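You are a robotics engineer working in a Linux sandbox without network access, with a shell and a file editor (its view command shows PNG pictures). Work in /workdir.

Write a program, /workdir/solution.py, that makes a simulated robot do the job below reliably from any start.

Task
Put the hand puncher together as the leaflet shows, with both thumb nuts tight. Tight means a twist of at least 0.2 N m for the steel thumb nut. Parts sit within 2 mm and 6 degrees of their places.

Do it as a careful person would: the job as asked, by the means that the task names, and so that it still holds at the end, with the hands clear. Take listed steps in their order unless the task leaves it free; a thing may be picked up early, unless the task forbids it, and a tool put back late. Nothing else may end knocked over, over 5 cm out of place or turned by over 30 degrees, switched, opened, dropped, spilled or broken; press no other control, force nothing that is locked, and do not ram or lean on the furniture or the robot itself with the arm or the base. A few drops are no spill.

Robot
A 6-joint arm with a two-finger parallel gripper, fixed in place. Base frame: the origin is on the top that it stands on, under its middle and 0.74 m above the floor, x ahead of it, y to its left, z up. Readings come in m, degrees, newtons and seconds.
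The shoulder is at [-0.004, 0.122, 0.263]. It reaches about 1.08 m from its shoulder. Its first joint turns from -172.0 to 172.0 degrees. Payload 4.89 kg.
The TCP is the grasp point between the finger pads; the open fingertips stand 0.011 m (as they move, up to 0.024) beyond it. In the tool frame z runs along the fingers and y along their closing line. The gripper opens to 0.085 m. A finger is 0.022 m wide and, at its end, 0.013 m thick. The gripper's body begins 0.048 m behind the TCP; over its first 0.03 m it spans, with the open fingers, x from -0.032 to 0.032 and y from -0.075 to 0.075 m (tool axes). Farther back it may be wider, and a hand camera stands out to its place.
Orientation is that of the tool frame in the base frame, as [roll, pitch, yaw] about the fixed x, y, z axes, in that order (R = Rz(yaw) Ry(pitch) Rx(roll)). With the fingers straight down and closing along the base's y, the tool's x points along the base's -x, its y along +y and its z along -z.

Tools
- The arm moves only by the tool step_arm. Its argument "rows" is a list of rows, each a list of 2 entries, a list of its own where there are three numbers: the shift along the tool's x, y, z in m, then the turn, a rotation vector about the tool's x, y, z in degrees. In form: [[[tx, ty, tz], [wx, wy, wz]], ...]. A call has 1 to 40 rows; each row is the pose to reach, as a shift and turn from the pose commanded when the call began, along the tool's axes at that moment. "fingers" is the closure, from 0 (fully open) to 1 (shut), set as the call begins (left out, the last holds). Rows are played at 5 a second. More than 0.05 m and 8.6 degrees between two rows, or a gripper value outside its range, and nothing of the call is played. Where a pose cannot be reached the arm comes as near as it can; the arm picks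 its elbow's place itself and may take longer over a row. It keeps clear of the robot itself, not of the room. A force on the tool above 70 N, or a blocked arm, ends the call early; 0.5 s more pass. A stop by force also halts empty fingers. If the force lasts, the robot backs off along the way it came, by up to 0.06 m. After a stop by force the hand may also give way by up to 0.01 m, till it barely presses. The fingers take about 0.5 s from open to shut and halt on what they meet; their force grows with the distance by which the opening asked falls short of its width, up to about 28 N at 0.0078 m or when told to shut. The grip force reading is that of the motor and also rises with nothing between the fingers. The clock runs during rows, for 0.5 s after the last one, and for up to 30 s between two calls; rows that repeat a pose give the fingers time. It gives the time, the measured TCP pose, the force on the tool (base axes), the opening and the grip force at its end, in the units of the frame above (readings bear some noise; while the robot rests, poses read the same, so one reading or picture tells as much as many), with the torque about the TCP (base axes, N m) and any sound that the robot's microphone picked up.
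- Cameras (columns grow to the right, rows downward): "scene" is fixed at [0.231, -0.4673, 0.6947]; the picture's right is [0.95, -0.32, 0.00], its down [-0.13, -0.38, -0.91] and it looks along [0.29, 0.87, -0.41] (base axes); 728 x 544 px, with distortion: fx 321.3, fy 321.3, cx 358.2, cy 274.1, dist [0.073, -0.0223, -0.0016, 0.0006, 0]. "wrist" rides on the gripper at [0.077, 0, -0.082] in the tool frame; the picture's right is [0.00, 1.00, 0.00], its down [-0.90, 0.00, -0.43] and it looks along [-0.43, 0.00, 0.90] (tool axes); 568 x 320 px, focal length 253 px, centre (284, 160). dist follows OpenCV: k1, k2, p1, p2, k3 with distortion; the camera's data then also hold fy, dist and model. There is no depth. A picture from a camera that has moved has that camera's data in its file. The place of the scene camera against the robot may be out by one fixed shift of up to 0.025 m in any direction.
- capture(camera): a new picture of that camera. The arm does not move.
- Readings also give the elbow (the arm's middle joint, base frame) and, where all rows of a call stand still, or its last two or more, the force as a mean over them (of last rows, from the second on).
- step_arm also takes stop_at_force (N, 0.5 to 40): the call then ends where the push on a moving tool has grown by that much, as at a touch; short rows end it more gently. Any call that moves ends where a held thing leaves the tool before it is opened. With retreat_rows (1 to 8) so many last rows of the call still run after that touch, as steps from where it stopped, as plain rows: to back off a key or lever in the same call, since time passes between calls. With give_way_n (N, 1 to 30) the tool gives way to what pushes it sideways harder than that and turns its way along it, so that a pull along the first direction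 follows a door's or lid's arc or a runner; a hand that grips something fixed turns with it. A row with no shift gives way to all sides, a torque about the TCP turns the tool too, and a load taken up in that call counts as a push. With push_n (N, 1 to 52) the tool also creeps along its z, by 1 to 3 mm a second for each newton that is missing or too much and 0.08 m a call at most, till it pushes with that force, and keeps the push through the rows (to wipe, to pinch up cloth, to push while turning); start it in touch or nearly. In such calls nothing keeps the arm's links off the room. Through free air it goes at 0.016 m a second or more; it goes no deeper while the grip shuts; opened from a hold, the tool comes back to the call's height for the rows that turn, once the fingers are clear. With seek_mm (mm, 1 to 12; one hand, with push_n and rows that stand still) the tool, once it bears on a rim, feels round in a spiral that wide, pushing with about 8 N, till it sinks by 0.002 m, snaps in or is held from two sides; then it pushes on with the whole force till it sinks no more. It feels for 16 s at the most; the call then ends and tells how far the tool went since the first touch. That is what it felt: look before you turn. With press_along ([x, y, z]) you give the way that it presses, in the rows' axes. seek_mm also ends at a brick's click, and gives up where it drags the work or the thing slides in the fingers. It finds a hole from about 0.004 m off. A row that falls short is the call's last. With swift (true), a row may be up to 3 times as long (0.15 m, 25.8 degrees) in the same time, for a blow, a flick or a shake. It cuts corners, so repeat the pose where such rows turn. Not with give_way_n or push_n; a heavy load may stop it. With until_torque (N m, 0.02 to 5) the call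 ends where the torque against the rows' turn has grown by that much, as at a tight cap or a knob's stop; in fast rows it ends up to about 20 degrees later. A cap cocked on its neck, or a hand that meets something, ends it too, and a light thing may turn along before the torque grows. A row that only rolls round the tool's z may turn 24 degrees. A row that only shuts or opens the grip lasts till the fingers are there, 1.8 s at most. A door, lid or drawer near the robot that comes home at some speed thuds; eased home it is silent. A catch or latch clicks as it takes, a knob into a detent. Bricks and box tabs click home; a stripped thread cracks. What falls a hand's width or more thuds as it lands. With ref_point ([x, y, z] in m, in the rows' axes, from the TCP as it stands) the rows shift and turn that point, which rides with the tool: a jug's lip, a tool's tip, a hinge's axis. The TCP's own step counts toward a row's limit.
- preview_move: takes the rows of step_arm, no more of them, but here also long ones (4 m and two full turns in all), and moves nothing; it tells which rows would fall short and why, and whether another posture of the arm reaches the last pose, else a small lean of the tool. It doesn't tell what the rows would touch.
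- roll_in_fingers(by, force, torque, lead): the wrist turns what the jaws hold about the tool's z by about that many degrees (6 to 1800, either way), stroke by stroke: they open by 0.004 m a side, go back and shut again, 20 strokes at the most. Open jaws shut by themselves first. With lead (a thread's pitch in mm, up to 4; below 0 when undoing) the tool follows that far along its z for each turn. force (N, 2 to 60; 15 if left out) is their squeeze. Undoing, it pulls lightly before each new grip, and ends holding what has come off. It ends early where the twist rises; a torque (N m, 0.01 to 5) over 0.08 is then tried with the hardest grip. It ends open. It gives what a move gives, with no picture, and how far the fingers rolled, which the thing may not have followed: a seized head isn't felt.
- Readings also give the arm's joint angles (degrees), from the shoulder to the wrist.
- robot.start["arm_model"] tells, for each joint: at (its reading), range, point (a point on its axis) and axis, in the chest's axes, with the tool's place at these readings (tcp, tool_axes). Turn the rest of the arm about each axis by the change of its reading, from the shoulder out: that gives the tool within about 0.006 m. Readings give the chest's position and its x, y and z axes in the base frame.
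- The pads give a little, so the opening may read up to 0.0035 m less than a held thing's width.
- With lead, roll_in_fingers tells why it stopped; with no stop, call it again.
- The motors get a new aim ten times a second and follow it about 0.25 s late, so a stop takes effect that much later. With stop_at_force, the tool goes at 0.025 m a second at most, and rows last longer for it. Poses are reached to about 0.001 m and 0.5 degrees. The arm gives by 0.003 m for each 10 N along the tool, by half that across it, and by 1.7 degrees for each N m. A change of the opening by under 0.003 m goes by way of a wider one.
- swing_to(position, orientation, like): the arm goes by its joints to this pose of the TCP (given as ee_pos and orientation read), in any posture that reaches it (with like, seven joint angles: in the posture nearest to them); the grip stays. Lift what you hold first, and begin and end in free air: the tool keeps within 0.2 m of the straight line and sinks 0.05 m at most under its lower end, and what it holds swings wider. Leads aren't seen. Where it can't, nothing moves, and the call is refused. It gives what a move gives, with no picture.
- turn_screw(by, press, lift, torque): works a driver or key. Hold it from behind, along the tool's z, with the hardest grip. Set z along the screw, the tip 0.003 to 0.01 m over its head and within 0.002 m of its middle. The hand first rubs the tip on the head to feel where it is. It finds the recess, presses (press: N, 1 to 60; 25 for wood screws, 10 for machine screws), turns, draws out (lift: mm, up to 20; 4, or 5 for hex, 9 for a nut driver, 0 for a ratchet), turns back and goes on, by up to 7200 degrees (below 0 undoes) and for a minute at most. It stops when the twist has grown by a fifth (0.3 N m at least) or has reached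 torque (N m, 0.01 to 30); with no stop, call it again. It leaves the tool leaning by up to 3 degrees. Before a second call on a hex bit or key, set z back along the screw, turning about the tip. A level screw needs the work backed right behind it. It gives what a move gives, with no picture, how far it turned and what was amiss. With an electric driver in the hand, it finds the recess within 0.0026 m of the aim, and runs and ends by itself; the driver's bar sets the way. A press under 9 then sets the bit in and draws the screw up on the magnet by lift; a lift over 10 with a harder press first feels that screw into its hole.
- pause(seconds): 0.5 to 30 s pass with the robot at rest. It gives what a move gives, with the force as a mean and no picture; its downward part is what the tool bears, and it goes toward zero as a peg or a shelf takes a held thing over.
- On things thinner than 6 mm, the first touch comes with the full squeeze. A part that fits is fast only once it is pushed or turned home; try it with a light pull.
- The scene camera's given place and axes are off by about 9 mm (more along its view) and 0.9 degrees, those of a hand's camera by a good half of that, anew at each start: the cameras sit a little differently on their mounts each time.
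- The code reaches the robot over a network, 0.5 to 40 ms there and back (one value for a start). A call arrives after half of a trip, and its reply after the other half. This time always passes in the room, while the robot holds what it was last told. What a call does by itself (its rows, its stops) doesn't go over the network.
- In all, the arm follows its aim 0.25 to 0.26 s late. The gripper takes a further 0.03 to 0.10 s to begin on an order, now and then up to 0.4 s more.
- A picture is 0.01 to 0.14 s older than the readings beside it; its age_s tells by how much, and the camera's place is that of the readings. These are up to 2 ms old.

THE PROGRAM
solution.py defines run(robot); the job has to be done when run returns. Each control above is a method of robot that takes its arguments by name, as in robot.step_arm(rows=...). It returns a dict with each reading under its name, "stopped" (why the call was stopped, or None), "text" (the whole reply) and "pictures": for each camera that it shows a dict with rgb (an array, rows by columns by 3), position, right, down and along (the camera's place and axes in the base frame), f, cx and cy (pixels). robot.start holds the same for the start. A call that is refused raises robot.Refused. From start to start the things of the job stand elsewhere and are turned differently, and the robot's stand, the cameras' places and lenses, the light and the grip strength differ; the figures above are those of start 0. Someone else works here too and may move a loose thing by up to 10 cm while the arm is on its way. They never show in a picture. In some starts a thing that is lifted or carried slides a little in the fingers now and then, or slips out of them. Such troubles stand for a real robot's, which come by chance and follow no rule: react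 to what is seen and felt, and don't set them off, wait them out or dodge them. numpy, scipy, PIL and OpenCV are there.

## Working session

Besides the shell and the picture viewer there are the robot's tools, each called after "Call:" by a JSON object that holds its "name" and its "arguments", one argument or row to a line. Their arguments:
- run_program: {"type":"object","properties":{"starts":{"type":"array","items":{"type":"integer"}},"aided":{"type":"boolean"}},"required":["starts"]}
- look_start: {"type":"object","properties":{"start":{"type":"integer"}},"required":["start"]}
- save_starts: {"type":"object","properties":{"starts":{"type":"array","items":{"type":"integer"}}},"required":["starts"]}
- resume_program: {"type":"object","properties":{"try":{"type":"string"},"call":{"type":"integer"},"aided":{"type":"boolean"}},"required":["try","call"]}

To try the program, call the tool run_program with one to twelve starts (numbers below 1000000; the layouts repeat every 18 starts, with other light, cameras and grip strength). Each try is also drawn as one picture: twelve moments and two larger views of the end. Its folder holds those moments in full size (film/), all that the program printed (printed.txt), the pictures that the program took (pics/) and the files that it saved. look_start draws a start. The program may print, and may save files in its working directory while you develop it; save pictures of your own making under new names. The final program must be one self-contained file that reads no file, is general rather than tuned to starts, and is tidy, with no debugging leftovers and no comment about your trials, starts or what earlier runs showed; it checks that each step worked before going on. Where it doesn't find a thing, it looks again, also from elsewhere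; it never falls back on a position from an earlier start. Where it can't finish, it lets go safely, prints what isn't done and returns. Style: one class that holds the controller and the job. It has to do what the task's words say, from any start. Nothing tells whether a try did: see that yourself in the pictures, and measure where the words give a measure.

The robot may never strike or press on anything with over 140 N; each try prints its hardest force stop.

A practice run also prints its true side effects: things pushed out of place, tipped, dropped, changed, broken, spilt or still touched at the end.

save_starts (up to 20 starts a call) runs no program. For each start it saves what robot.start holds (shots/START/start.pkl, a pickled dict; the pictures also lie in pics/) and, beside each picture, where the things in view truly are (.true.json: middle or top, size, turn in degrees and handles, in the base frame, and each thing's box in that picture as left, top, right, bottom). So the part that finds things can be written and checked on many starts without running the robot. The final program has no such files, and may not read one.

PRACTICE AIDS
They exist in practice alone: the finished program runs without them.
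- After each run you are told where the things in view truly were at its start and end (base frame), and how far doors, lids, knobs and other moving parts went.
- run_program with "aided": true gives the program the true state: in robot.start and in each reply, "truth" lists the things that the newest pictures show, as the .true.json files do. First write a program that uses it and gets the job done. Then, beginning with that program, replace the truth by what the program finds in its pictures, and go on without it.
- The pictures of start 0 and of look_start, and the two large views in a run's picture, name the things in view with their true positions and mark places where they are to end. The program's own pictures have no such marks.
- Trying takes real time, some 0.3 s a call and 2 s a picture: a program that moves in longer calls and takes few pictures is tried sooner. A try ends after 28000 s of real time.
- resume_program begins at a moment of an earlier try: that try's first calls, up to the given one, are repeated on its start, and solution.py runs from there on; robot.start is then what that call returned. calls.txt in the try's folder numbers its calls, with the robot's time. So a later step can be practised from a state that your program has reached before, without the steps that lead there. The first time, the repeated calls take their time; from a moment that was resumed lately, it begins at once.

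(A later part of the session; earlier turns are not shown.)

```bash
cd /workdir && cat src/50_job.py | sed -n 1,420p
```

```text
# ---------------------------------------------------------------- the robot and its job

HIGH = 0.4
THREAD_PITCH_MM = 1.25
TIGHT_TORQUE = 0.3
MOST_SETBACKS = 12
ANYWHERE = grid(np.arange(0.0, 1.25, 0.01), np.arange(-1.1, 0.9, 0.01), [0.0])


class Setback(Exception):
    """A step did not work as planned."""


class Assembler:
    def __init__(self, robot):
        self.robot = robot
        self.read(robot.start)
        self.mount_error = np.zeros(6)
        self.calibrated = False
        self.cloth = self.table = self.base = self.held = None
        self.scenery, self.loose = [], []
        self.slots = empty_slots()

    # ---- moving

    def read(self, reply):
        self.p = np.array(reply["ee_pos"])
        self.R = Rotation.from_euler("xyz", reply["orientation"], degrees=True).as_matrix()
        self.pose = self.p, self.R
        self.opening = reply["opening"]
        return reply["stopped"]

    def call(self, control, **arguments):
        """Runs one of the robot's controls; returns why it stopped early, if it did."""
        try:
            stopped = self.read(getattr(self.robot, control)(**arguments))
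        except self.robot.Refused as refusal:
            raise Setback(f"{control} was refused: {refusal}") from refusal
        if self.held and self.opening < self.held.width / 2:
            kind, self.held = self.held.kind, None
            raise Setback(f"the {kind} is no longer in the fingers")
        return stopped

    def play(self, poses, **options):
        while poses:
            turned = [norm(turn_vector(self.R.T @ R)) > 150 for _, R in poses[:39]] + [True]
            count = turned.index(True) + 1
            rows = [[((p - self.p) @ self.R).tolist(), turn_vector(self.R.T @ R).tolist()] for p, R in poses[:count]]
            stopped = self.call("step_arm", rows=rows, **options)
            if stopped:
                return stopped
            poses = poses[count:]

    def move(self, *legs):
        """Goes through free air along legs of (pose, step)."""
        poses, start = [], self.pose
        for end, step in legs:
            if norm(end[0] - start[0]) > 0.1 * MM or not np.allclose(end[1], start[1], atol=1e-3):
                poses += between(start, end, step)
                start = end
        stopped = self.play(poses + [start])
        if stopped:
            raise Setback(stopped)

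    def travel(self, pose):
        legs = route(self.pose, pose, self.opening, self.things(), self.held)
        if not legs:
            raise Setback("there is no clear way for the arm")
        self.move(*legs)

    def settle(self, pose):
        for _ in range(2):
            if norm(pose[0] - self.p) > 0.4 * MM or norm(turn_vector(self.R.T @ pose[1])) > 0.3:
                self.move((pose, 0.003))

    def feel(self, target, force, step):
        """Shifts the tool toward a point until it meets something; returns how far it is from the point."""
        shares = spread(0, 1, step / max(norm(target - self.p), step))[1:]
        self.play([shifted(self.pose, t * (target - self.p)) for t in shares], stop_at_force=force)
        return norm(target - self.p)

    def set_fingers(self, opening):
        self.play([self.pose] * 2, fingers=float(np.clip(1 - opening / FULL_OPENING, 0, 1)))

    def release(self):
        """Opens a little and leaves upward."""
        width, self.held = self.opening, None
        self.set_fingers(width + RELEASE_GAP + 1.5 * MM)
        self.rise(0.045)

    def rise(self, height):
        self.move((shifted(self.pose, height * UP), 0.01))

    # ---- looking

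    def fitted(self):
        return [slot for slot in self.slots if slot.filled]

    def to_fit(self):
        return [slot for slot in self.slots if not slot.filled]

    def in_place(self, slot):
        return carried(slot, self.base.p, self.base.R)

    def assembly(self):
        return members(self.base, self.fitted()) if self.base else []

    def things(self):
        return self.scenery + self.loose + self.assembly()

    def look(self):
        view = prepare(self.robot.capture(camera="wrist")["pictures"]["wrist"], self.opening, *self.pose)
        mount(view, self.mount_error, 4 if self.calibrated else 12)
        if self.cloth is None:
            self.cloth = cloth_tone([view])
        classify(view, self.cloth)
        return view

    def look_down(self, way, radius):
        self.travel((radius * along(way) + HIGH * UP, tool_axes(way)))
        return self.look()

    def look_at(self, target, reach, earlier=(), facing=None):
        """A view of the target, or none if the arm cannot get there."""
        place = plan_view(target, reach, self.pose, self.things(), earlier, facing)
        if not place:
            return []
        self.travel(place.pose)
        return [self.look()]

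    def look_round(self, target, reach, count):
        """Views of the target from different sides."""
        if self.opening < FULL_OPENING - 0.005:
            self.set_fingers(FULL_OPENING)
        views = []
        for _ in range(count):
            views += self.look_at(target, reach, views)
        if not views:
            raise Setback("there is no place to look from")
        return views

    # ---- finding things

    def take_stock(self, attempt):
        """Finds out anew where everything is and which parts are in place."""
        self.set_fingers(FULL_OPENING)
        views = self.overview()
        if self.calibrated:
            self.review((self.to_fit() or self.slots[::-1])[0])
        else:
            self.calibrate_camera(views)
        self.survey(views, attempt)

    def overview(self):
        """Finds the base, the board and the leaflet from high up."""
        views = []
        for way in (heading(self.base.p) if self.base else -15, 20, -50, 60, -90):
            views.append(self.look_down(way, 0.42))
            if self.find_base(views):
                break
        else:
            raise Setback("the base is nowhere to be seen")
        views += [self.look_down(heading(self.base.p), radius) for radius in (0.6, 0.82)]
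        self.cloth = cloth_tone(views[-3:-1])
        for view in views:
            classify(view, self.cloth)
        self.find_scenery(views)
        return views

    def find_base(self, views):
        found = find_large("base", views, None, [], ANYWHERE)
        guesses = [centred("base", found.R @ turn(UP, yaw), centre(found)) for yaw in (0, 180)] if found else []
        bases = [fit(guess, views, [], RESTING, riders=self.fitted()) for guess in guesses + self.assembly()[:1]]
        scores = [support(members(base, self.fitted()), views, []) for base in bases]
        if bases and max(scores) > CONVINCING or found and found.score > 0.3:
            self.base = bases[np.argmax(scores)]
            return True

    def find_scenery(self, views):
        """The leaflet and the board; whatever stands behind and beside the leaflet is kept clear of as a whole."""
        self.scenery = []
        for kind in ("leaflet", "board"):
            thing = find_large(kind, views, None, self.scenery + self.assembly(), ANYWHERE)
            if not thing or thing.score < 0.3:
                raise Setback(f"the {kind} is nowhere to be seen")
            self.scenery.append(thing)
        self.scenery.append(body("clutter", self.scenery[0].R, self.scenery[0].p))

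    def calibrate_camera(self, far_views):
        """Finds how the camera sits on its mount, from views all round the bare base."""
        views = []
        for way, reach in ((-135, 0.16), (-45, 0.2), (45, 0.16), (135, 0.2)):
            views += self.look_at(self.base.p + 0.018 * UP, reach, facing=heading(self.base.p) + way)
        blue = [Record(**{**vars(view), "tensor": edge_tensor(cv2.GaussianBlur(view.colour["blue"], (0, 0), 1.5))})
                for view in views]
        rough, error = calibrate(self.base, blue, self.mount_error, (24, 18, 12, 8, 6))
        results = []
        for yaw in (0, 180):
            base, fine = calibrate(centred("base", rough.R @ turn(UP, yaw), centre(rough)), views, error, (6, 4, 3, 2, 1.5))
            results.append((support([base], views, []), base, fine))
        score, base, error = max(results, key=lambda result: result[0])
        if len(views) < 3 or score < 0.65:
            raise Setback("the views of the base do not agree")
        self.base, self.mount_error = calibrate(base, views + far_views, error, (3, 2, 1.5, 1.2, 1, 1, 1))
        self.calibrated = True
        for view in far_views:
            mount(view, self.mount_error)

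    def survey(self, far_views, attempt):
        """Sweeps along the table and finds the loose parts; sweeps again, to a side, while some are missing."""
        wanted = Counter(slot.kind for slot in self.to_fit())
        way = unit((self.scenery[1].p - self.base.p) * FLAT)
        length = norm(self.scenery[1].p - self.base.p)
        views = []
        for side in np.roll([0, 0.1, -0.1], attempt % 3 if attempt > 1 else 0):
            for step in spread(-0.1, length + 0.2, 0.13):
                target = self.base.p + step * way + side * np.cross(UP, way)
                views += self.look_at(target, 0.28, facing=heading(way))
            self.table = map_table(far_views + views)
            self.find_scenery(far_views + views)
            known = self.scenery + self.assembly()
            large = []
            for kind in ("strip", "bar"):
                part = wanted[kind] and find_large(kind, views + far_views[-1:], self.table, known + large, ANYWHERE)
                if part and part.score > CONVINCING:
                    large.append(part)
            small = {kind: count for kind, count in wanted.items() if SHAPES[kind].round}
            self.loose = large + find_small(small, views, self.table, known + large)
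            if len(self.loose) == len(self.to_fit()):
                return

    def inspect(self, part):
        """Looks closely at a loose part and returns it as it truly lies, with the views of it."""
        views = self.look_round(thickest(part), 0.15, 2) if part.shape.round else self.look_round(centre(part), 0.2, 3)
        others = without(self.things(), part)
        if part.shape.round:
            found = find_round(part.kind, clues(part.kind, views, self.table, others), others, thickest(part), 0.015)
        else:
            found = find_large(part.kind, views, self.table, others, ANYWHERE[norm(ANYWHERE - part.p * FLAT) < 0.03])
        if not found or found.score < CONVINCING:
            raise Setback(f"the {part.kind} is not where it was")
        found.views = views
        self.loose = without(self.loose, part) + [found]
        return found

    def locate_base(self, views, riders, in_front):
        others = self.scenery + self.loose + [in_front]
        base = fit(self.base, views, others, RESTING, riders=riders)
        if support(members(base, riders), views, others) < CONVINCING:
            raise Setback("the base is not where it was")
        self.base = base

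    def seated(self, slot, views):
        """The part as it sits in its place, or None; a nut may sit anywhere on its stud."""
        planned = self.in_place(slot)
        others = self.scenery + members(self.base, without(self.fitted(), slot))
        play = 0.008 if slot.kind == "nut" else 0
        guesses = [body(slot.kind, planned.R, planned.p + rise * UP) for rise in np.linspace(0, play, 5 if play else 1)]
        part = max((fit(guess, views, others, stiffness(2, 2), (3, 2, 1.5, 1, 1)) for guess in guesses),
                   key=lambda part: support([part], views, others))
        part.score = support([part], views, others)
        part.rise = part.p[2] - planned.p[2]
        if (part.score > CONVINCING and norm((part.p - planned.p) * FLAT) < 2 * MM and -2 * MM < part.rise < play + 2 * MM
                and tilt(part) < 6):
            return part

    def review(self, latest):
        """Checks from two sides whether the latest part is in its place, and returns it if so."""
        earlier = without(self.fitted(), latest)
        latest.filled = True
        views = self.look_round(centre(self.in_place(latest)), 0.17, 2)
        self.locate_base(views, earlier, self.in_place(latest))
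        part = self.seated(latest, views)
        latest.filled = bool(part)
        return part

    # ---- handling parts

    def way_down(self, slopes, things):
        """A planner that puts a held part on bare cloth between the base and the board."""
        spots = free_spots(self.table, self.base.p + 0.2 * unit(self.scenery[1].p - self.base.p), things)
        return lambda held, start: plan_set_down(held, start, slopes, spots, self.table, things)

    def choose_grasp(self, part, slot):
        """A grasp that serves to fit the part; failing that, one to put it down more handily."""
        others, spec = without(self.things(), part), GRIPS[part.kind]
        if slot and (part.kind == "pin" or tilt(part) < 1):
            goal = self.in_place(slot)
            grasp = plan_grasp(part, self.pose, spec.steepest, spec.lowest,
                               lambda held, start: plan_insertion(held, start, goal, others), others)
            if grasp:
                return grasp, True
        for slopes in STANCES[part.kind]:
            grasp = plan_grasp(part, self.pose, 180, -1 if slopes == LYING else 2.5 * MM, self.way_down(slopes, others), others)
            if grasp:
                return grasp, False
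        return None, False

    def pick(self, part, grasp):
        others = without(self.things(), part)
        self.set_fingers(grasp.opening)
        before = shifted(grasp.pose, -APPROACH * grasp.R[:, 2])
        self.travel(before)
        self.settle(before)
        if self.feel(grasp.pose[0], 6, 0.004) > 0.004:
            raise Setback(f"something is in the way to the {part.kind}")
        view = self.look()
        ties = stiffness([2, 2, 0.1], [0.1, 0.1, 2]) if tilt(part) % 179 < 1 else stiffness(1, 2)
        seen = fit(grasp.part, [view] + part.views, others, ties, (3, 2, 1.5, 1, 1))
        if support([seen], [view], others) < 0.3:
            raise Setback(f"the {part.kind} is not between the fingers")
        self.set_fingers(0)
        if not min(grasp.width, GRIPS[part.kind].width) - 0.004 < self.opening < grasp.width + 0.005:
            raise Setback(f"the fingers did not close on the {part.kind}")
        self.held = gripped(seen, self.pose, self.opening)
        self.loose = without(self.loose, part)
        self.held.first_seen = self.see_held(self.look())

    def see_held(self, view):
        """The held part in the tool frame, as a view shows it."""
        part = fit(carried(self.held, *self.pose), [view], [], stiffness([2, 0.2, 2], [0.3, 3, 0.3], self.R), (5, 4, 3, 2, 1.5, 1, 1))
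        return relative(part, *self.pose)

    def set_down(self):
        """Puts the held part on bare cloth and returns it as it should lie."""
        for slopes in STANCES[self.held.kind]:
            place = self.way_down(slopes, self.things())(self.held, self.pose)
            if place:
                break
        else:
            raise Setback(f"there is no room to put the {self.held.kind} down")
        self.travel(shifted(place.pose, 0.03 * UP))
        if self.feel(place.pose[0] - 0.004 * UP, 3, 0.002) > 0.015:
            raise Setback(f"something lies where the {self.held.kind} was to be put down")
        part = carried(self.held, *self.pose)
        self.loose.append(part)
        self.release()
        return part

    def insert(self, slot):
        """Carries the held part to its place and lowers it in; tells whether it went all the way."""
        for _ in range(3):
            plan = plan_insertion(self.held, self.pose, self.in_place(slot), self.things())
            if not plan:
                return False
            above = shifted(plan.pose, (slot.depth + 0.005) * UP)
            self.travel(shifted(plan.pose, max(slot.depth + 0.008, 0.064 - slot.p[2]) * UP))
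            if self.feel(above[0], 5, 0.004) > 0.004:
                raise Setback(f"something is in the way of the {slot.kind}")
            view = self.look()
            slide = departure(self.see_held(view), self.held.first_seen)
            if norm(slide[:3]) > 1.5 * MM or np.degrees(norm(slide[3:])) > 5:
                self.rise(0.02)
                return False
            self.locate_base([view], self.fitted(), carried(self.held, *self.pose))
            goal = self.in_place(slot)
            if self.held.shape.round:
                goal.R = plan.pose[1] @ self.held.R
            if self.lower_into(slot, holding(self.held, goal)):
                return True
            self.feel(above[0], 15, 0.003)
        return False

    def lower_into(self, slot, end):
        """Feels down to the end pose, and round for the opening where the part comes to bear too early."""
        self.settle(shifted(end, (slot.depth + 0.003) * UP))
        for attempt in range(4):
            self.feel(np.r_[(self.p if attempt else end[0])[:2], end[0][2] - 0.003], 4, MM)
            short = self.p[2] - end[0][2]
            if slot.kind == "nut":
                return short < slot.depth + 1.5 * MM
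            if short < 1.3 * MM:
                return True
            if attempt < 3:
                self.play([self.pose] * 2, push_n=6, seek_mm=3, press_along=(-UP @ self.R).tolist())
        return False

    def screw_down(self):
        """Turns the nut between the jaws until the twist is high enough; tells whether it got there."""
        self.held = None
        for _ in range(5):
            stopped = self.call("roll_in_fingers", by=1800, force=15, torque=TIGHT_TORQUE, lead=THREAD_PITCH_MM)
            if stopped:
                return "torque asked for" in stopped
        return False

    def install(self, slot):
        """Brings a part to its place, by way of the cloth if it cannot be fitted as it lies."""
        parts = sorted((part for part in self.loose if part.kind == slot.kind), key=lambda part: norm(part.p))
        if not parts:
            raise Setback(f"no loose {slot.kind} was found")
        part = parts[0]
        for _ in range(6):
            part = self.inspect(part)
            grasp, direct = self.choose_grasp(part, slot)
            if not grasp:
                raise Setback(f"the {slot.kind} cannot be grasped as it lies")
            self.pick(part, grasp)
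            if direct and self.insert(slot):
                slot.filled = True
                if slot.kind == "nut":
                    self.screw_down()
                    self.rise(0.045)
                else:
                    self.release()
                if not self.review(slot):
                    raise Setback(f"the {slot.kind} does not sit in its place")
                return
            part = self.set_down()
        raise Setback(f"the {slot.kind} does not go into its place")

    def tighten(self, slot):
        """Tries the twist of a nut on its stud once more, and checks that it has come down on the bar."""
        nut = self.review(slot)
        if not nut:
            raise Setback("a nut is not on its stud")
        nut = body("nut", np.eye(3), self.in_place(slot).p + max(nut.rise, 0) * UP)
        others = self.scenery + self.loose + members(self.base, without(self.fitted(), slot))
```

```bash
cd /workdir && sed -n 420,490p src/50_job.py; cat src/40_planning.py; cat dev/tap.py
```

```text
        others = self.scenery + self.loose + members(self.base, without(self.fitted(), slot))
        grasp = plan_grasp(nut, self.pose, 1, GRIPS["nut"].lowest, lambda held, start: Record(cost=0), others)
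        if not grasp:
            raise Setback("a nut cannot be reached")
        self.set_fingers(grasp.opening)
        self.travel(shifted(grasp.pose, 0.025 * UP))
        if self.feel(grasp.pose[0], 6, 0.003) > 0.004:
            raise Setback("something is in the way to a nut")
        self.settle(grasp.pose)
        twisted = self.screw_down()
        self.rise(0.045)
        nut = self.review(slot)
        slot.tight = bool(twisted and nut and nut.rise < 1.5 * MM)
        if not slot.tight:
            raise Setback("a nut did not come tight")

    # ---- the job

    def assemble(self):
        for slot in self.slots:
            if slot.kind == "spring":
                for nut in self.slots:
                    if nut.kind == "nut" and not nut.tight:
                        self.tighten(nut)
            if not slot.filled:
                self.install(slot)

    def let_go(self):
        """Leaves the hand empty, open and above the parts."""
        try:
            if self.held:
                self.set_down()
        except Setback as setback:
            print(f"Setback: {setback}.")
        if self.held:
            self.feel(self.p * FLAT, 3, 0.003)
        if self.held or self.p[2] < 0.12:
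            self.release()

    def run(self):
        for attempt in range(MOST_SETBACKS):
            try:
                if attempt:
                    self.let_go()
                else:
                    self.move((shifted(self.pose, (HIGH - self.p[2]) * UP), 0.04))
                self.take_stock(attempt)
                self.assemble()
                break
            except Setback as setback:
                print(f"Setback: {setback}.")
        try:
            self.let_go()
            self.look_down(heading(self.p), 0.5)
        except Setback as setback:
            print(f"The hand could not withdraw: {setback}.")
        left = [f"fit a {slot.kind}" for slot in self.to_fit()]
        left += ["tighten a nut" for slot in self.slots if slot.kind == "nut" and not slot.tight]
        print("Not done: " + ", ".join(left) + "." if left else "The hand puncher is assembled and both nuts are tight.")


def run(robot):
    Assembler(robot).run()


# ---------------------------------------------------------------- grasps and viewpoints

def empty_slots():
    """The parts' places in the base's frame in the leaflet's order, with how far each part travels down into its place."""
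    slots = []
    for kind, xs, y, z, depth in (("die", (-34, 34), -15, 11.4, 6.5), ("strip", (0,), 12.5, 18, 36), ("bar", (0,), 3.6, 31, 23),
                                  ("nut", (-78, 78), 22, 45, 9), ("spring", (-34, 34), -15, 42, 3),
                                  ("pin", (-34, 34), -15, 31.8, 30.2)):
        for x in xs:
            slot = body(kind, np.eye(3), np.array([x, y, z]) * MM)
            slot.depth, slot.filled, slot.tight = depth * MM, False, False
            slots.append(slot)
    return slots


def covers(upper, lower):
    return ((lower.kind, upper.kind) in (("die", "bar"), ("strip", "bar"), ("spring", "pin"))
            and abs(upper.p[0] - lower.p[0]) < 0.05)


def grip(width, y, z0, z1, lowest, steepest, offsets=(0,)):
    """Where the pads take a part (mm): on a line from z0 to z1, shifted along x by one of the offsets.

    To fit the part, their tips stay above `lowest` and the tool within `steepest` degrees of its axis.
    """
    line = np.linspace([0, y, z0], [0, y, z1], 12)
    return Record(width=width * MM, line=line * MM, lowest=lowest * MM, steepest=steepest, offsets=np.array(offsets) * MM)


GRIPS = {"die": grip(22, 0, 1, 16, 8, 16), "spring": grip(19, 0, 1, 19, 6, 16), "nut": grip(26.8, 0, 1, 14, 2.5, 1),
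         "pin": grip(27.5, 0, 32, 44, 28, 56), "bar": grip(58.2, 0, 1, 13, 2.5, 16, (0, -8, 8, -25, 25)),
         "strip": grip(22, 9.55, 1, 12, 2.5, 16, (0, -12, 12, -30, 30, -50, 50))}
APPROACH = 0.045
RELEASE_GAP = 0.008
UPRIGHT, EITHER_END, LYING = (0,), (0, 180), (90, -90)
STANCES = {"die": (EITHER_END, LYING), "nut": (EITHER_END, LYING), "spring": (EITHER_END, LYING),
           "pin": (LYING, UPRIGHT), "strip": (EITHER_END,), "bar": (UPRIGHT,)}


def flipped(part):
    return centred(part.kind, part.R @ turn([0, 1, 0], 180), centre(part))


def closings(part, freely):
    """The lines along which the fingers may close on a part, as (direction, width, price).

    Freely, a round part may also be taken by its ends, and a long one askew.
    """
    width, axis = GRIPS[part.kind].width, part.R[:, 2]
    if part.shape.round:
        level = unit(np.cross(UP, axis)) if tilt(part) % 179 > 1 else part.R[:, 0]
        lines = [(turn(axis, a) @ level, width, 0) for a in range(0, 180, 15)]
        lines += [(axis, part.shape.size[2], 3)] * freely
    else:
        lines = [(part.R[:, 1], width, 0)]
        for skew in (0, -12, 12, -24, 24) * freely:
            slope = np.tan(np.radians(abs(skew)))
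            lines.append((turn(UP, skew) @ unit(part.R[:, 1] * FLAT), width * np.hypot(1, slope) + 0.022 * slope, 1 + 8 * slope))
    return [(side * y, width, price) for y, width, price in lines for side in (1, -1) if abs(y[2]) < 0.4]


def grasp_options(part, steepest):
    """Ways to take a part with the tool at most `steepest` degrees off its axis, each with a cost."""
    spec = GRIPS[part.kind]
    variants = [part, flipped(part)] if part.kind != "pin" and tilt(part) > 70 else [part]
    for variant, (y, width, price) in product(variants, closings(part, steepest > 90)):
        axis = variant.R[:, 2]
        by_its_ends = abs(y @ axis) > 0.7
        toward = UP if by_its_ends else axis
        for z in Rotation.from_rotvec(np.outer(range(0, 360, 3), y), degrees=True).apply(unit(y * (y @ toward) - toward)):
            slant = angle(z, -axis)
            if z[2] > -0.48 or slant > steepest:
                continue
            cost = price + 0.025 * slant + 0.008 * angle(z, -UP) + 3 * abs(y[2])
            line = centre(part) + np.linspace(-6, 6, 12)[:, None] * MM * z if by_its_ends else spec.line @ variant.R.T + variant.p
            for offset in spec.offsets if steepest > 90 else spec.offsets[:3]:
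                yield Record(part=variant, R=np.column_stack([np.cross(y, z), y, z]), width=width,
                             line=line + offset * variant.R[:, 0], cost=cost + 30 * abs(offset))


def pad_place(grasp, lowest, floor):
    """The fingertips' place that covers most of the grip line and stays high enough, and the share covered."""
    part, R = grasp.part, grasp.R
    shifts = grid(np.arange(-8, 9), [0], np.arange(-4, 14, 0.5)) * MM
    tips = grasp.line.mean(0) + shifts @ R.T
    high = (((tips - part.p) @ part.R[:, 2] - PAD_HALF_WIDTH * abs(R[:, 0] @ part.R[:, 2]) >= lowest - 1e-6)
            & (tips[:, 2] - PAD_HALF_WIDTH * abs(R[2, 0]) >= floor))
    local = (grasp.line - tips[:, None]) @ R
    inside = np.minimum(PAD_HALF_WIDTH - 1.5 * MM - abs(local[..., 0]), -local[..., 2])
    cover = high * np.clip(inside / (4 * MM) + 0.5, 0, 1).mean(1)
    best = np.argmax(cover - abs(shifts) @ [12, 0, 3])
    return tips[best], cover[best]


def gripped(part, pose, width):
    """A part in the tool frame, once the pads have centred it and, if their gap tells so, squared it up."""
    held, y = relative(part, *pose), np.array([0.0, 1.0, 0.0])
    middle = GRIPS[part.kind].line.mean(0)
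    if not part.shape.round and width > GRIPS[part.kind].width + 0.003:
        square = np.eye(3)
    elif not part.shape.round:
        square = tip_over(held.R[:, 1], y * np.sign(held.R[1, 1]))
    elif abs(held.R[1, 2]) > 0.7:
        square, middle = tip_over(held.R[:, 2], y * np.sign(held.R[1, 2])), part.shape.middle
    else:
        square = tip_over(held.R[:, 2], held.R[:, 2] * (1 - y))
    R = square @ held.R
    held = body(part.kind, R, (held.p + held.R @ middle) * (1 - y) - R @ middle)
    held.width = width
    return held


def holding(held, goal):
    """The tool pose that puts the held part on the goal."""
    R = goal.R @ held.R.T
    return goal.p - R @ held.p, R


def tightness(pose, opening, things):
    """A cost for coming close to things beside the hand."""
    return 200 * max(0, 0.007 - clearance(shifted(pose, 0.006 * UP), opening, things))


def effort(start, end):
    """A cost for rolling the wrist far and for folding the arm up."""
    arm = posture(*end)
    return 0.002 * abs(arm.roll - posture(*start).roll) + 15 * max(0, 0.26 - arm.span)


def cheapest(options, surcharge):
    """The option with the least cost plus surcharge; a surcharge of None rules an option out."""
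    best, least = None, np.inf
    for option in sorted(options, key=lambda o: o.cost):
        if option.cost >= least:
            break
        extra = surcharge(option)
        if extra is not None and option.cost + extra < least:
            best, least = option, option.cost + extra
    if best:
        best.cost = least
    return best


def plan_insertion(held, start, goal, things):
    """The tool's pose with the held part on its goal; round parts may turn on the spot."""
    opening = held.width + RELEASE_GAP
    poses = [holding(held, body(goal.kind, turn(UP, yaw) @ goal.R, goal.p))
             for yaw in (range(0, 360, 20) if held.shape.round else [0])]

    def surcharge(option):
        if min(clearance(shifted(option.pose, rise * UP), opening, things) for rise in (0, 0.05)) > 0.3 * MM:
            return tightness(option.pose, opening, things)
    return cheapest([Record(pose=pose, cost=effort(start, pose)) for pose in poses if comfortable(pose)], surcharge)


def free_spots(table, near, things):
    """Places on bare cloth, the best first: roomy ones, well within reach and close to a point."""
    cells = table.cells[(norm(table.cells) > 0.38) & (norm(table.cells) < 0.9)]
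    room = np.min([table.to_rim(cells)[0]] + [distance(cells + 0.012 * UP, thing) for thing in things], axis=0)
    costs = norm(cells - near) + 5 * np.maximum(0.09 - room, 0) + 10 * (room < 0.035)
    spots = []
    while len(spots) < 20 and costs.min() < 10:
        spots.append(cells[costs.argmin()])
        costs[norm(cells - spots[-1]) < 0.045] = np.inf
    return spots


def plan_set_down(held, start, slopes, spots, table, things):
    """A tool pose that puts the held part on one of the spots, its axis at about one of the slopes,
    where it can be taken up again."""
    pitch = np.degrees(np.arctan2(held.R[0, 2], held.R[2, 2]))
    by_its_ends = abs(held.R[1, 2]) > 0.7
    points, room = hand_points(round((held.width + RELEASE_GAP) / MM))
    options = []
    for slope, slack in product(slopes, (0, -8, 8, -16, 16) if held.shape.round else (0,)):
        lean = slack if by_its_ends else wrap(180 + pitch - slope - slack)
        R = tool_axes(0, lean)
        part = carried(held, np.zeros(3), R)
        foot = centre(part) * FLAT + skin(part)[:, 2].min() * UP
        if abs(lean) < 60 and (points @ R[2] - room).min() > foot[2] + 0.3 * MM and (slopes == LYING or not by_its_ends):
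            options += [Record(R=R, foot=foot, way=way, spot=spot, cost=0.06 * rank + 0.04 * abs(slack))
                        for rank, spot in enumerate(spots) for way in range(0, 360, 30)]

    def surcharge(option):
        spin = turn(UP, option.way)
        option.pose = option.spot - spin @ option.foot, spin @ option.R
        part = carried(held, *option.pose)
        poses = [(shifted(option.pose, 0.015 * UP), held)]
        if slopes == LYING:
            poses.append(((centre(part) + 0.02 * UP, tool_axes(heading(part.R[:, 2]), -50)), None))
        if (all(comfortable(pose) for pose, _ in poses) and table.to_rim(skin(part) * FLAT)[0].min() > 0.01
                and all(clearance(pose, held.width + 0.014, things, load) > 0.008 for pose, load in poses)):
            one_grip_only = not held.shape.round and abs(posture(option.pose[0], tool_axes(option.way)).roll) % 150 < 30
            return 0.4 * sum(effort(start, pose) for pose, _ in poses) + one_grip_only
    return cheapest(options, surcharge)


def plan_grasp(part, start, steepest, lowest, plan_release, things):
    """The best grasp that can be reached, and for which `plan_release` finds a way to let go."""
    floor = skin(part)[:, 2].min() + 1.5 * MM
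    upright = body(part.kind, np.eye(3), np.zeros(3))
    best_cover = pad_place(Record(part=upright, R=tool_axes(0), line=GRIPS[part.kind].line), lowest, 1.5 * MM)[1]

    def surcharge(grasp):
        for rise in np.array([0, 2, 5, 9, 14]) * MM:
            tips, cover = pad_place(grasp, lowest, floor + rise)
            pose = grasp.pose = tips - finger_depth(grasp.width) * grasp.R[:, 2], grasp.R
            steps = [shifted(pose, -back * grasp.R[:, 2]) for back in np.linspace(0, APPROACH, 4)]
            if cover < 0.33 or not comfortable(pose) or posture(*steps[-1]).span < SHORTEST_SPAN + 0.02:
                return None
            for gap, price in ((0.014, 0), (0.008, 0.4)) if clearance(pose, grasp.width, things) > 0.5 * MM else ():
                grasp.opening = min(grasp.width + gap, FULL_OPENING)
                if all(clearance(step, grasp.opening, things + [grasp.part]) > 0.5 * MM for step in steps):
                    release = plan_release(gripped(grasp.part, pose, grasp.width), pose)
                    return release and (price + 3 * max(0, best_cover - cover) + effort(start, pose)
                                        + tightness(pose, grasp.opening, things) + 0.5 * release.cost)
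    return cheapest(grasp_options(part, steepest), surcharge)


def plan_view(target, reach, start, things, earlier=(), facing=None):
    """A tool pose from which the camera sees the target, from another side than in the earlier views."""
    rays = [unit([-0.3, side, 1]) for side in (0, -0.45, 0.45)] + [unit([-0.8, 0, 1])]
    facings = [facing] if facing is not None else heading(-start[1][:, 0] * FLAT) + np.arange(0, 360, 30)
    options = []
    for way, lean, ray, longer in product(facings, (0, -15, 15, -30, 30, -45), rays, (1, 1.25, 1.6)):
        R = tool_axes(way, lean)
        eye = target - R @ ray * reach * longer
        pose = eye - R @ CAMERA_PLACE, R
        alike = sum(max(0, 42 - angle(eye - target, view.p - target)) for view in earlier)
        cost = (0.004 * norm(turn_vector(start[1].T @ R)) + 0.004 * abs(lean) + norm(pose[0] - start[0]) + 0.4 * abs(ray[1])
                + 2 * (longer - 1) + 0.04 * alike + 0.03 * max(0, angle(eye - target, UP) - 30))
        options.append(Record(pose=pose, eye=eye, cost=cost))
    ring = circle(*target, 0.012, 8)[0]
    blockers = [thing for thing in things if distance(target, thing) > 0.004]

    def surcharge(option):
        if comfortable(option.pose) and clearance(option.pose, FULL_OPENING, things, floor=TALLEST_PART) > 0.014:
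            return effort(start, option.pose) + 3 * hidden(ring, option.eye, blockers).mean()
    return cheapest(options, surcharge)


# ================================================================ development wrapper
import pickle, time, traceback, builtins
np.set_printoptions(precision=2, suppress=True, linewidth=200)
NAMES={'hand punch base':'base','stop strip':'strip','guide bar':'bar','punch die':'die','rubber spring':'spring','punch pin':'pin','steel thumb nut':'nut','punch parts board':'board','leaflet':'leaflet'}
LOG=open('log.txt','w')
class Tap:
    def __init__(s,r): s.r=r; s.start=r.start; s.Refused=r.Refused; s.n=0; s.state=r.start; s.truth=[]; s.T=[]
    def __getattr__(s,name):
        def f(**kw):
            o=getattr(s.r,name)(**kw); s.n+=1
            if name=='capture':
                pickle.dump(dict(o,state={k:v for k,v in s.state.items() if k!='pictures'}),open('v%03d.pkl'%s.n,'wb'))
                s.truth=[t for t in o.get('truth',[]) if t['name'] in NAMES]
                s.T=[t for t in s.T if not any(u['name']==t['name'] and norm(np.array(u['centre'])-t['centre'])<.015 for u in s.truth)]+s.truth
            elif 'ee_pos' in o:
                s.state=o
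                if name!='step_arm' or 'push_n' in kw or (o['stopped'] and 'stop_at_force' not in kw):
                    log('   ',name,'seek' if 'push_n' in kw else '',str(o['stopped'])[:70],o.get('fingers rolled',''),np.array(o['ft_force']))
                snd=[l for l in o['text'].split('\n') if 'sound' in l or 'heard' in l or 'microph' in l]
                if snd: log('    SOUND',snd)
            return o
        return f
def log(*x): builtins.print('#%d %.0fs'%(TAP.n,TAP.state['time_s']),*x,file=LOG,flush=True)
def print(*x): log('PRINT',*x); builtins.print(*x)
def versus(t,fresh=False):
    if t is None: return 'None'
    c=[u for u in (TAP.truth if fresh else TAP.T) if NAMES[u['name']]==t.kind]; s='%s%s t%.0f'%(t.kind,' %.2f'%t.score if hasattr(t,'score') else '',tilt(t))
    if not c: return s+' at %s'%(centre(t)*1000)
    u=min(c,key=lambda u:norm(np.array(u['centre'])-centre(t))); d=(centre(t)-u['centre'])*1000
    return '%s%s/%d d[%.1f %.1f %.1f]%s'%('!!' if norm(d)>5 or abs(tilt(t)-u['tilt'])>6 else '',s,u['tilt'],*d,'' if t.shape.round else ' y%.1f'%wrap(heading(t.R[:,0])-u['yaw']))
def hook(name,after):
    old=getattr(Assembler,name)
    def new(self,*a,**k):
        t=time.process_time(); r=old(self,*a,**k)
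        try: log(name,after(self,r,*a,**k),'cpu%.0f'%(time.process_time()-t))
        except Exception: log(name,traceback.format_exc())
        return r
    setattr(Assembler,name,new)
_support=support; LAST=[]
def support(g,v,o):
    r=_support(g,v,o); LAST[:]=[r,g]; return r
def snapshot(s,name):
    pickle.dump({k:([Record(**{a:b for a,b in vars(t).items() if a not in('views','shape','first_seen')}) for t in v] if isinstance(v,list) else v) for k,v in vars(s).items() if k not in('robot','held')},open('%s%03d.pkl'%(name,TAP.n),'wb')); return ''
hook('overview',lambda s,r:', '.join(versus(t) for t in [s.base]+s.scenery[:2]))
hook('calibrate_camera',lambda s,r,v:'%s %s %s'%(s.mount_error[:3]*1000,np.degrees(s.mount_error[3:]),versus(s.base)))
hook('survey',lambda s,r,*a:snapshot(s,'state')+', '.join(versus(t) for t in s.scenery[:2]+s.loose))
hook('inspect',lambda s,r,p:versus(r)+' r%.2f'%norm(r.p))
hook('choose_grasp',lambda s,r,*a:r[0] and 'direct %s lean %.0f slant %.0f open %.0f cost %.2f'%(r[1],angle(r[0].R[:,2],-UP),angle(r[0].R[:,2],-r[0].part.R[:,2]),r[0].opening*1000,r[0].cost))
hook('pick',lambda s,r,p,g:'support %.2f open %.1f %s arm %s'%(LAST[0],s.opening*1000,versus(carried(s.held,*s.pose),True),(s.p-g.pose[0])*1000))
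hook('see_held',lambda s,r,v:'%s %s model: %s open %.1f'%(departure(r,s.held)[:3]*1000,np.degrees(departure(r,s.held)[3:]),versus(carried(s.held,*s.pose),True),s.opening*1000))
hook('locate_base',lambda s,r,*a:'support %.2f %s'%(LAST[0],versus(s.base)))
hook('seated',lambda s,r,sl,v:'%s | support %.2f %s off %s'%(r and 'ok',LAST[0],versus(LAST[1][0]),(LAST[1][0].p-s.in_place(sl).p)*1000))
hook('lower_into',lambda s,r,sl,e:'%s %s'%(r,(s.p-e[0])*1000))
hook('set_down',lambda s,r:'at %s tilt %.0f low %.1f'%(r.p*1000,tilt(r),skin(r)[:,2].min()*1000))
def run(robot):
    global TAP
    TAP=Tap(robot)
    try: Assembler(TAP).run()
    except Exception: log(traceback.format_exc()); raise
```

```bash
cd /workdir && cat src/20_arm.py src/30_vision.py
```

```text
# ---------------------------------------------------------------- arm and hand

SHOULDER = np.array([0.06, 0.0, 0.263])
UPPER_ARM, FOREARM, SIDE_STEP, WRIST_STEP, HAND_LENGTH = 0.425, 0.392, 0.134, 0.1, 0.242
SHORTEST_SPAN, LONGEST_SPAN = 0.13, 0.813
ROLL_LIMIT = 171
FULL_OPENING = 0.0855
TALLEST_PART = 0.05
PAD_HALF_WIDTH = 0.011
CAMERA_PLACE = np.array([0.077, 0.0, -0.082])
HAND_BOXES = np.array([(-38, 38, -42, 42, -150, -60), (64, 98, -17, 17, -110, -78), (-58, -30, -20, 20, -122, -78)]) * MM


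def tool_axes(facing, lean=0.0):
    """Fingers down, the camera looking toward `facing`; a positive lean swings the fingers that way."""
    return turn(UP, facing) @ turn([0, 1, 0], 180 - lean)


def wrist_frame(p, z):
    wrist = p - HAND_LENGTH * z
    reach = (wrist - SHOULDER) * FLAT
    left = along(90 + heading(reach) - np.degrees(np.arcsin(min(SIDE_STEP / norm(reach), 1))))
    return wrist, left, unit(np.cross(z, left))


def posture(p, R):
    """Where the arm's joints lie for a tool pose, the angle of the last one, and whether the arm can do it."""
    wrist, left, link = wrist_frame(p, R[:, 2])
    knuckle = wrist - WRIST_STEP * link - SIDE_STEP * left
    span = norm(knuckle - SHOULDER)
    way = (knuckle - SHOULDER) / span
    part = min((UPPER_ARM ** 2 - FOREARM ** 2 + span ** 2) / (2 * span), UPPER_ARM)
    elbow = SHOULDER + part * way + np.sqrt(UPPER_ARM ** 2 - part ** 2) * np.cross(way, left)
    roll = np.degrees(np.arctan2(link @ R[:, 1], -link @ R[:, 0]))
    return Record(joints=[wrist, wrist - WRIST_STEP * link, knuckle, elbow], roll=roll, span=span,
                  possible=SHORTEST_SPAN < span < LONGEST_SPAN and abs(roll) < ROLL_LIMIT)


def comfortable(pose):
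    """Whether a pose leaves the arm room for small corrections and a lift."""
    arm = posture(*pose)
    return SHORTEST_SPAN + 0.02 < arm.span < LONGEST_SPAN - 0.005 and abs(arm.roll) < ROLL_LIMIT - 5


def rolled(p, z, roll):
    """The tool's axes at p, given its z and the angle of the last joint."""
    x = turn(z, roll) @ -wrist_frame(p, z)[2]
    return np.column_stack([x, np.cross(z, x), z])


def between(start, end, step=0.04):
    """Poses along a straight line, eased at both ends; the last joint never passes its stop."""
    (p0, R0), (p1, R1) = start, end
    roll0, roll1 = posture(*start).roll, posture(*end).roll
    count = int(np.ceil(max(norm(p1 - p0) / step, norm(turn_vector(R0.T @ R1)) / 7, abs(roll1 - roll0) / 9, 1)))
    while True:
        shares = np.cumsum([1, 2] + [3] * (count - 1) + [2, 1]) / (3 * count + 3)
        poses = [start]
        for t in shares:
            p = p0 + t * (p1 - p0)
            poses.append((p, rolled(p, unit(R0[:, 2] + t * (R1 - R0)[:, 2]), roll0 + t * (roll1 - roll0))))
        if all(norm(turn_vector(a[1].T @ b[1])) < 7.8 for a, b in zip(poses, poses[1:])):
            return poses[1:]
        count += 1 + count // 8


def finger_depth(opening):
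    """How far the fingertips stand beyond the TCP."""
    return 0.0243 - 0.055 * (1 - np.sqrt(1 - ((opening / 2 - 0.005) / 0.05715) ** 2))


def finger_boxes(opening):
    """The pads, the links and the knuckles of both fingers as boxes in the tool frame."""
    y, z = opening / 2, finger_depth(opening)
    one = np.array([(-0.011, 0.011, y, y + 0.013, z - 0.040, z),
                    (-0.014, 0.014, y + 0.005, y + 0.031, z - 0.062, z - 0.036),
                    (-0.020, 0.020, y + 0.001, y + 0.020, z - 0.062, z - 0.040),
                    (-0.020, 0.020, 0.0, max(y + 0.033, 0.066), -0.105, z - 0.060)])
    return np.stack([one, one[:, [0, 1, 3, 2, 4, 5]] * [1, 1, -1, -1, 1, 1]], 1).reshape(-1, 6)


@lru_cache(maxsize=None)
def hand_points(opening_mm):
    """Points all over the hand in the tool frame, and the room that each of them needs."""
    boxes = finger_boxes(opening_mm * MM)
    groups = [(boxes[:2], 5, 0), (boxes[2:6], 11, 2), (boxes[6:], 16, 4), (HAND_BOXES, 18, 5)]
    skins = [(box_skin(box, step * MM), room * MM) for group, step, room in groups for box in group]
    return np.vstack([s for s, _ in skins]), np.concatenate([np.full(len(s), room) for s, room in skins])


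def clearance(pose, opening, things, held=None, floor=0.0):
    """The least gap from hand, arm and held part to the floor and the things; -1 if out of reach."""
    p, R = pose
    arm = posture(p, R)
    if not arm.possible:
        return -1.0
    points, room = hand_points(round(opening / MM))
    if held:
        points, room = np.vstack([points, skin(held)]), np.r_[room, np.zeros(len(held.shape.skin))]
    flange = np.linspace(p - 0.15 * R[:, 2], arm.joints[0], 3)
    wrist = np.vstack([np.linspace(a, b, 5) for a, b in zip(arm.joints[:2], arm.joints[1:])])
    forearm = np.linspace(*arm.joints[2:], 12)
    points = np.vstack([points @ R.T + p, flange, wrist, forearm])
    room = np.r_[room, np.repeat([0.05, 0.068, 0.055], [len(flange), len(wrist), len(forearm)])]
    least = (points[:, 2] - room).min() - floor
    for thing in things:
        near = norm(points - centre(thing)) - room < norm(thing.shape.size) / 2 + least
        if near.any():
            least = min(least, (distance(points[near], thing) - room[near]).min())
    return least


def shifted(pose, shift):
    return pose[0] + shift, pose[1]


def lifted(pose, height):
    """The pose raised to a height, and drawn in as far as the arm's length demands."""
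    p, R = shifted(pose, max(height - pose[0][2], 0) * UP)
    while p[2] > pose[0][2] and posture(p, R).span > LONGEST_SPAN - 0.002 and norm(p * FLAT) > 0.5:
        p = p - 0.003 * unit(p * FLAT)
    return p, R


def route(start, end, opening, things, held):
    """The lowest clear way up, across and down, as a list of legs; None if there is none."""
    for height in (0, 0.08, 0.095, 0.11, 0.125, 0.14, 0.16, 0.19, 0.23, 0.28, 0.34, 0.42):
        a, b = lifted(start, height), lifted(end, height)
        if any(clearance(pose, opening, things, held, TALLEST_PART) < 0.012 for pose in between(a, b, 0.015)[::-1]):
            continue
        ends = [pose for low, high in ((start, a), (end, b)) for pose in between(low, high, 0.01)[2:]]
        if all(clearance(pose, opening, things) > 0 for pose in ends):
            return [(a, 0.02), (b, 0.03 if held else 0.04), (end, 0.02)]
    return None

# ---------------------------------------------------------------- pictures

def edge_tensor(image):
    gx, gy = (np.atleast_3d(cv2.Scharr(image, cv2.CV_32F, *order, scale=1 / 32)) for order in ((1, 0), (0, 1)))
    return np.dstack([(gx * gx).sum(2), (gx * gy).sum(2), (gy * gy).sum(2)])


def prepare(shot, opening, tool_p, tool_R):
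    """A wrist picture with its edges, the camera's data and the state of the hand."""
    logs = np.log(cv2.GaussianBlur(shot["rgb"].astype(np.float32), (0, 0), 0.6) + 20)
    axes = Rotation.from_matrix(np.column_stack([shot["right"], shot["down"], shot["along"]])).as_matrix()
    return Record(rgb=shot["rgb"], tensor=edge_tensor(logs), given_p=np.array(shot["position"], float), given_R=axes,
                  f=shot["f"], middle=np.array([shot["cx"], shot["cy"]]) - 0.5, opening=opening, tool_p=tool_p, tool_R=tool_R)


def mount(view, error, margin=4):
    """Corrects the camera's place by its mounting error (shift, turn) and masks the fingers."""
    view.p = view.given_p + view.given_R @ error[:3]
    view.R = view.given_R @ Rotation.from_rotvec(error[3:]).as_matrix()
    if margin:
        taken = np.zeros(view.rgb.shape[:2], np.uint8)
        for box in finger_boxes(view.opening):
            box[4] = max(box[4], -0.072)
            corners = project(view, box_corners(box) @ view.tool_R.T + view.tool_p)
            cv2.fillConvexPoly(taken, cv2.convexHull(np.int32(np.round(corners))), 1)
        view.free = 1 - cv2.dilate(taken, np.ones((2 * margin + 1,) * 2, np.uint8))
        view.free[:2] = view.free[-2:] = view.free[:, :2] = view.free[:, -2:] = 0


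def project(view, points):
    local = (points - view.p) @ view.R
    return local[..., :2] / np.maximum(local[..., 2:], 1e-3) * view.f + view.middle


def sample(image, pixels, how=cv2.INTER_LINEAR):
    pixels = np.asarray(pixels, np.float32)
    count = pixels.size // 2
    rows = np.zeros((count // 256 + 1, 256, 2), np.float32)
    rows.reshape(-1, 2)[:count] = pixels.reshape(-1, 2).clip(-1e4, 1e4)
    values = cv2.remap(image, rows, None, how).reshape(-1, *image.shape[2:])
    return values[:count].reshape(pixels.shape[:-1] + image.shape[2:])


def in_sight(view, points, things=()):
    free = sample(view.free, project(view, points), cv2.INTER_NEAREST) > 0
    return free & ~hidden(points, view.p, things)


def seen_edges(view, thing, others):
    """The visible edge points of a thing with their pixels and the edges' normals in the picture."""
    points, tangents = edges(thing, view.p)
    keep = in_sight(view, points, [thing]) & ~hidden(points, view.p, others, -0.5 * MM)
    points, tangents = points[keep], tangents[keep]
    pixels = project(view, points)
    way = unit(project(view, points + 1e-4 * tangents) - pixels)
    return points, pixels, np.column_stack([-way[:, 1], way[:, 0]])


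def contrast(view, pixels, normals, how=cv2.INTER_LINEAR):
    """The colour gradient along the normals, less the one across them."""
    J = sample(view.tensor, pixels, how)
    nx, ny = normals[..., 0], normals[..., 1]
    through = J[..., 0] * nx * nx + 2 * J[..., 1] * nx * ny + J[..., 2] * ny * ny
    return np.sqrt(np.maximum(3 * through - 2 * (J[..., 0] + J[..., 2]), 0))


def strength(contrasts):
    return contrasts ** 2 / (contrasts ** 2 + 0.04 ** 2)


def match_edges(view, thing, others, reach):
    """For each visible edge point: the picture's edge nearby, as an offset in pixels with a weight,
    and the pixels by which the point moves across the edge for each metre in space."""
    points, pixels, normals = seen_edges(view, thing, others)
    steps = spread(-2 * reach - 1, 2 * reach + 1, 0.5)
    profile = contrast(view, pixels[:, None] + normals[:, None] * steps[:, None], normals[:, None], cv2.INTER_CUBIC)
    before, here, after = profile[:, :-2], profile[:, 1:-1], profile[:, 2:]
    worth = (here > before) * (here >= after) * np.sqrt(here) * strength(here) * np.exp(-0.5 * (steps[1:-1] / reach) ** 2)
    best = np.arange(len(points)), worth.argmax(1)
    before, here, after = before[best], here[best], after[best]
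    shift = np.clip(0.5 * (after - before) / np.maximum(2 * here - before - after, 1e-9), -0.5, 0.5)
    offsets = steps[1:-1][best[1]] + shift * (steps[1] - steps[0])
    local = (points - view.p) @ view.R
    rates = np.column_stack([normals, -(normals * local[:, :2]).sum(1) / local[:, 2]]) * view.f / local[:, 2:]
    weights = (worth[best] > 0) * strength(here) / (1 + (2 * offsets / reach) ** 2)
    return points, offsets, weights, rates @ view.R.T


def moved(thing, shift, spin):
    return centred(thing.kind, Rotation.from_rotvec(spin).as_matrix() @ thing.R, centre(thing) + shift)


def stiffness(shift, spin, axes=np.eye(3)):
    """Weights that tie a fit to its first guess, from the doubts (mm, degrees) along the given axes."""
    out = np.zeros((6, 6))
    out[:3, :3] = axes @ np.diag((np.ones(3) * shift * MM) ** -2.0) @ axes.T
    out[3:, 3:] = axes @ np.diag(np.radians(np.ones(3) * spin) ** -2.0) @ axes.T
    return out


RESTING = stiffness([20, 20, 0.03], [0.03, 0.03, 20])
LOOSE = stiffness(6, 10)


def departure(thing, guess):
    return np.r_[centre(thing) - centre(guess), np.radians(turn_vector(thing.R @ guess.R.T))]


def fit(thing, views, others, ties, reaches=(4, 3, 2, 1.5, 1.2, 1, 1), riders=()):
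    """Moves a model, and any that ride on it, until their edges lie on those in the pictures."""
    guess = thing
    for reach in reaches:
        normal, pull = ties.copy(), -ties @ departure(thing, guess)
        group = members(thing, riders)
        for view, member in product(views, group):
            points, offsets, weights, rates = match_edges(view, member, others + without(group, member), reach)
            jacobian = np.hstack([rates, np.cross(points - centre(thing), rates)])
            normal += jacobian.T * weights @ jacobian
            pull += jacobian.T * weights @ offsets
        step = np.linalg.solve(normal, pull)
        thing = moved(thing, step[:3], step[3:])
    return thing


def support(group, views, others):
    """From 0 to 1: the share of the things' visible edges that the pictures show."""
    shown, count = 0, 10
    for view, member in product(views, group):
        _, pixels, normals = seen_edges(view, member, others + without(group, member))
        near = pixels[:, None] + normals[:, None] * np.array([[-0.5], [0], [0.5]])
        shown += strength(contrast(view, near, normals[:, None]).max(1)).sum()
        count += len(pixels)
    return shown / count


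def calibrate(base, views, error, reaches):
    """Fits the base and the camera's mounting error together, to views from all round."""
    guess, ties = base, block_diag(RESTING, stiffness([4, 4, 10], 1))
    for reach in reaches:
        normal, pull = ties.copy(), -ties @ np.r_[departure(base, guess), error]
        for view in views:
            mount(view, error, margin=0)
            points, offsets, weights, rates = match_edges(view, base, [], reach)
            jacobian = np.hstack([rates, np.cross(points - centre(base), rates),
                                  -rates @ view.R, -np.cross(points - view.p, rates) @ view.R])
            normal += jacobian.T * weights @ jacobian
            pull += jacobian.T * weights @ offsets
        step = np.linalg.solve(normal, pull)
        base, error = moved(base, step[:3], step[3:6]), error + step[6:]
    return base, error
```

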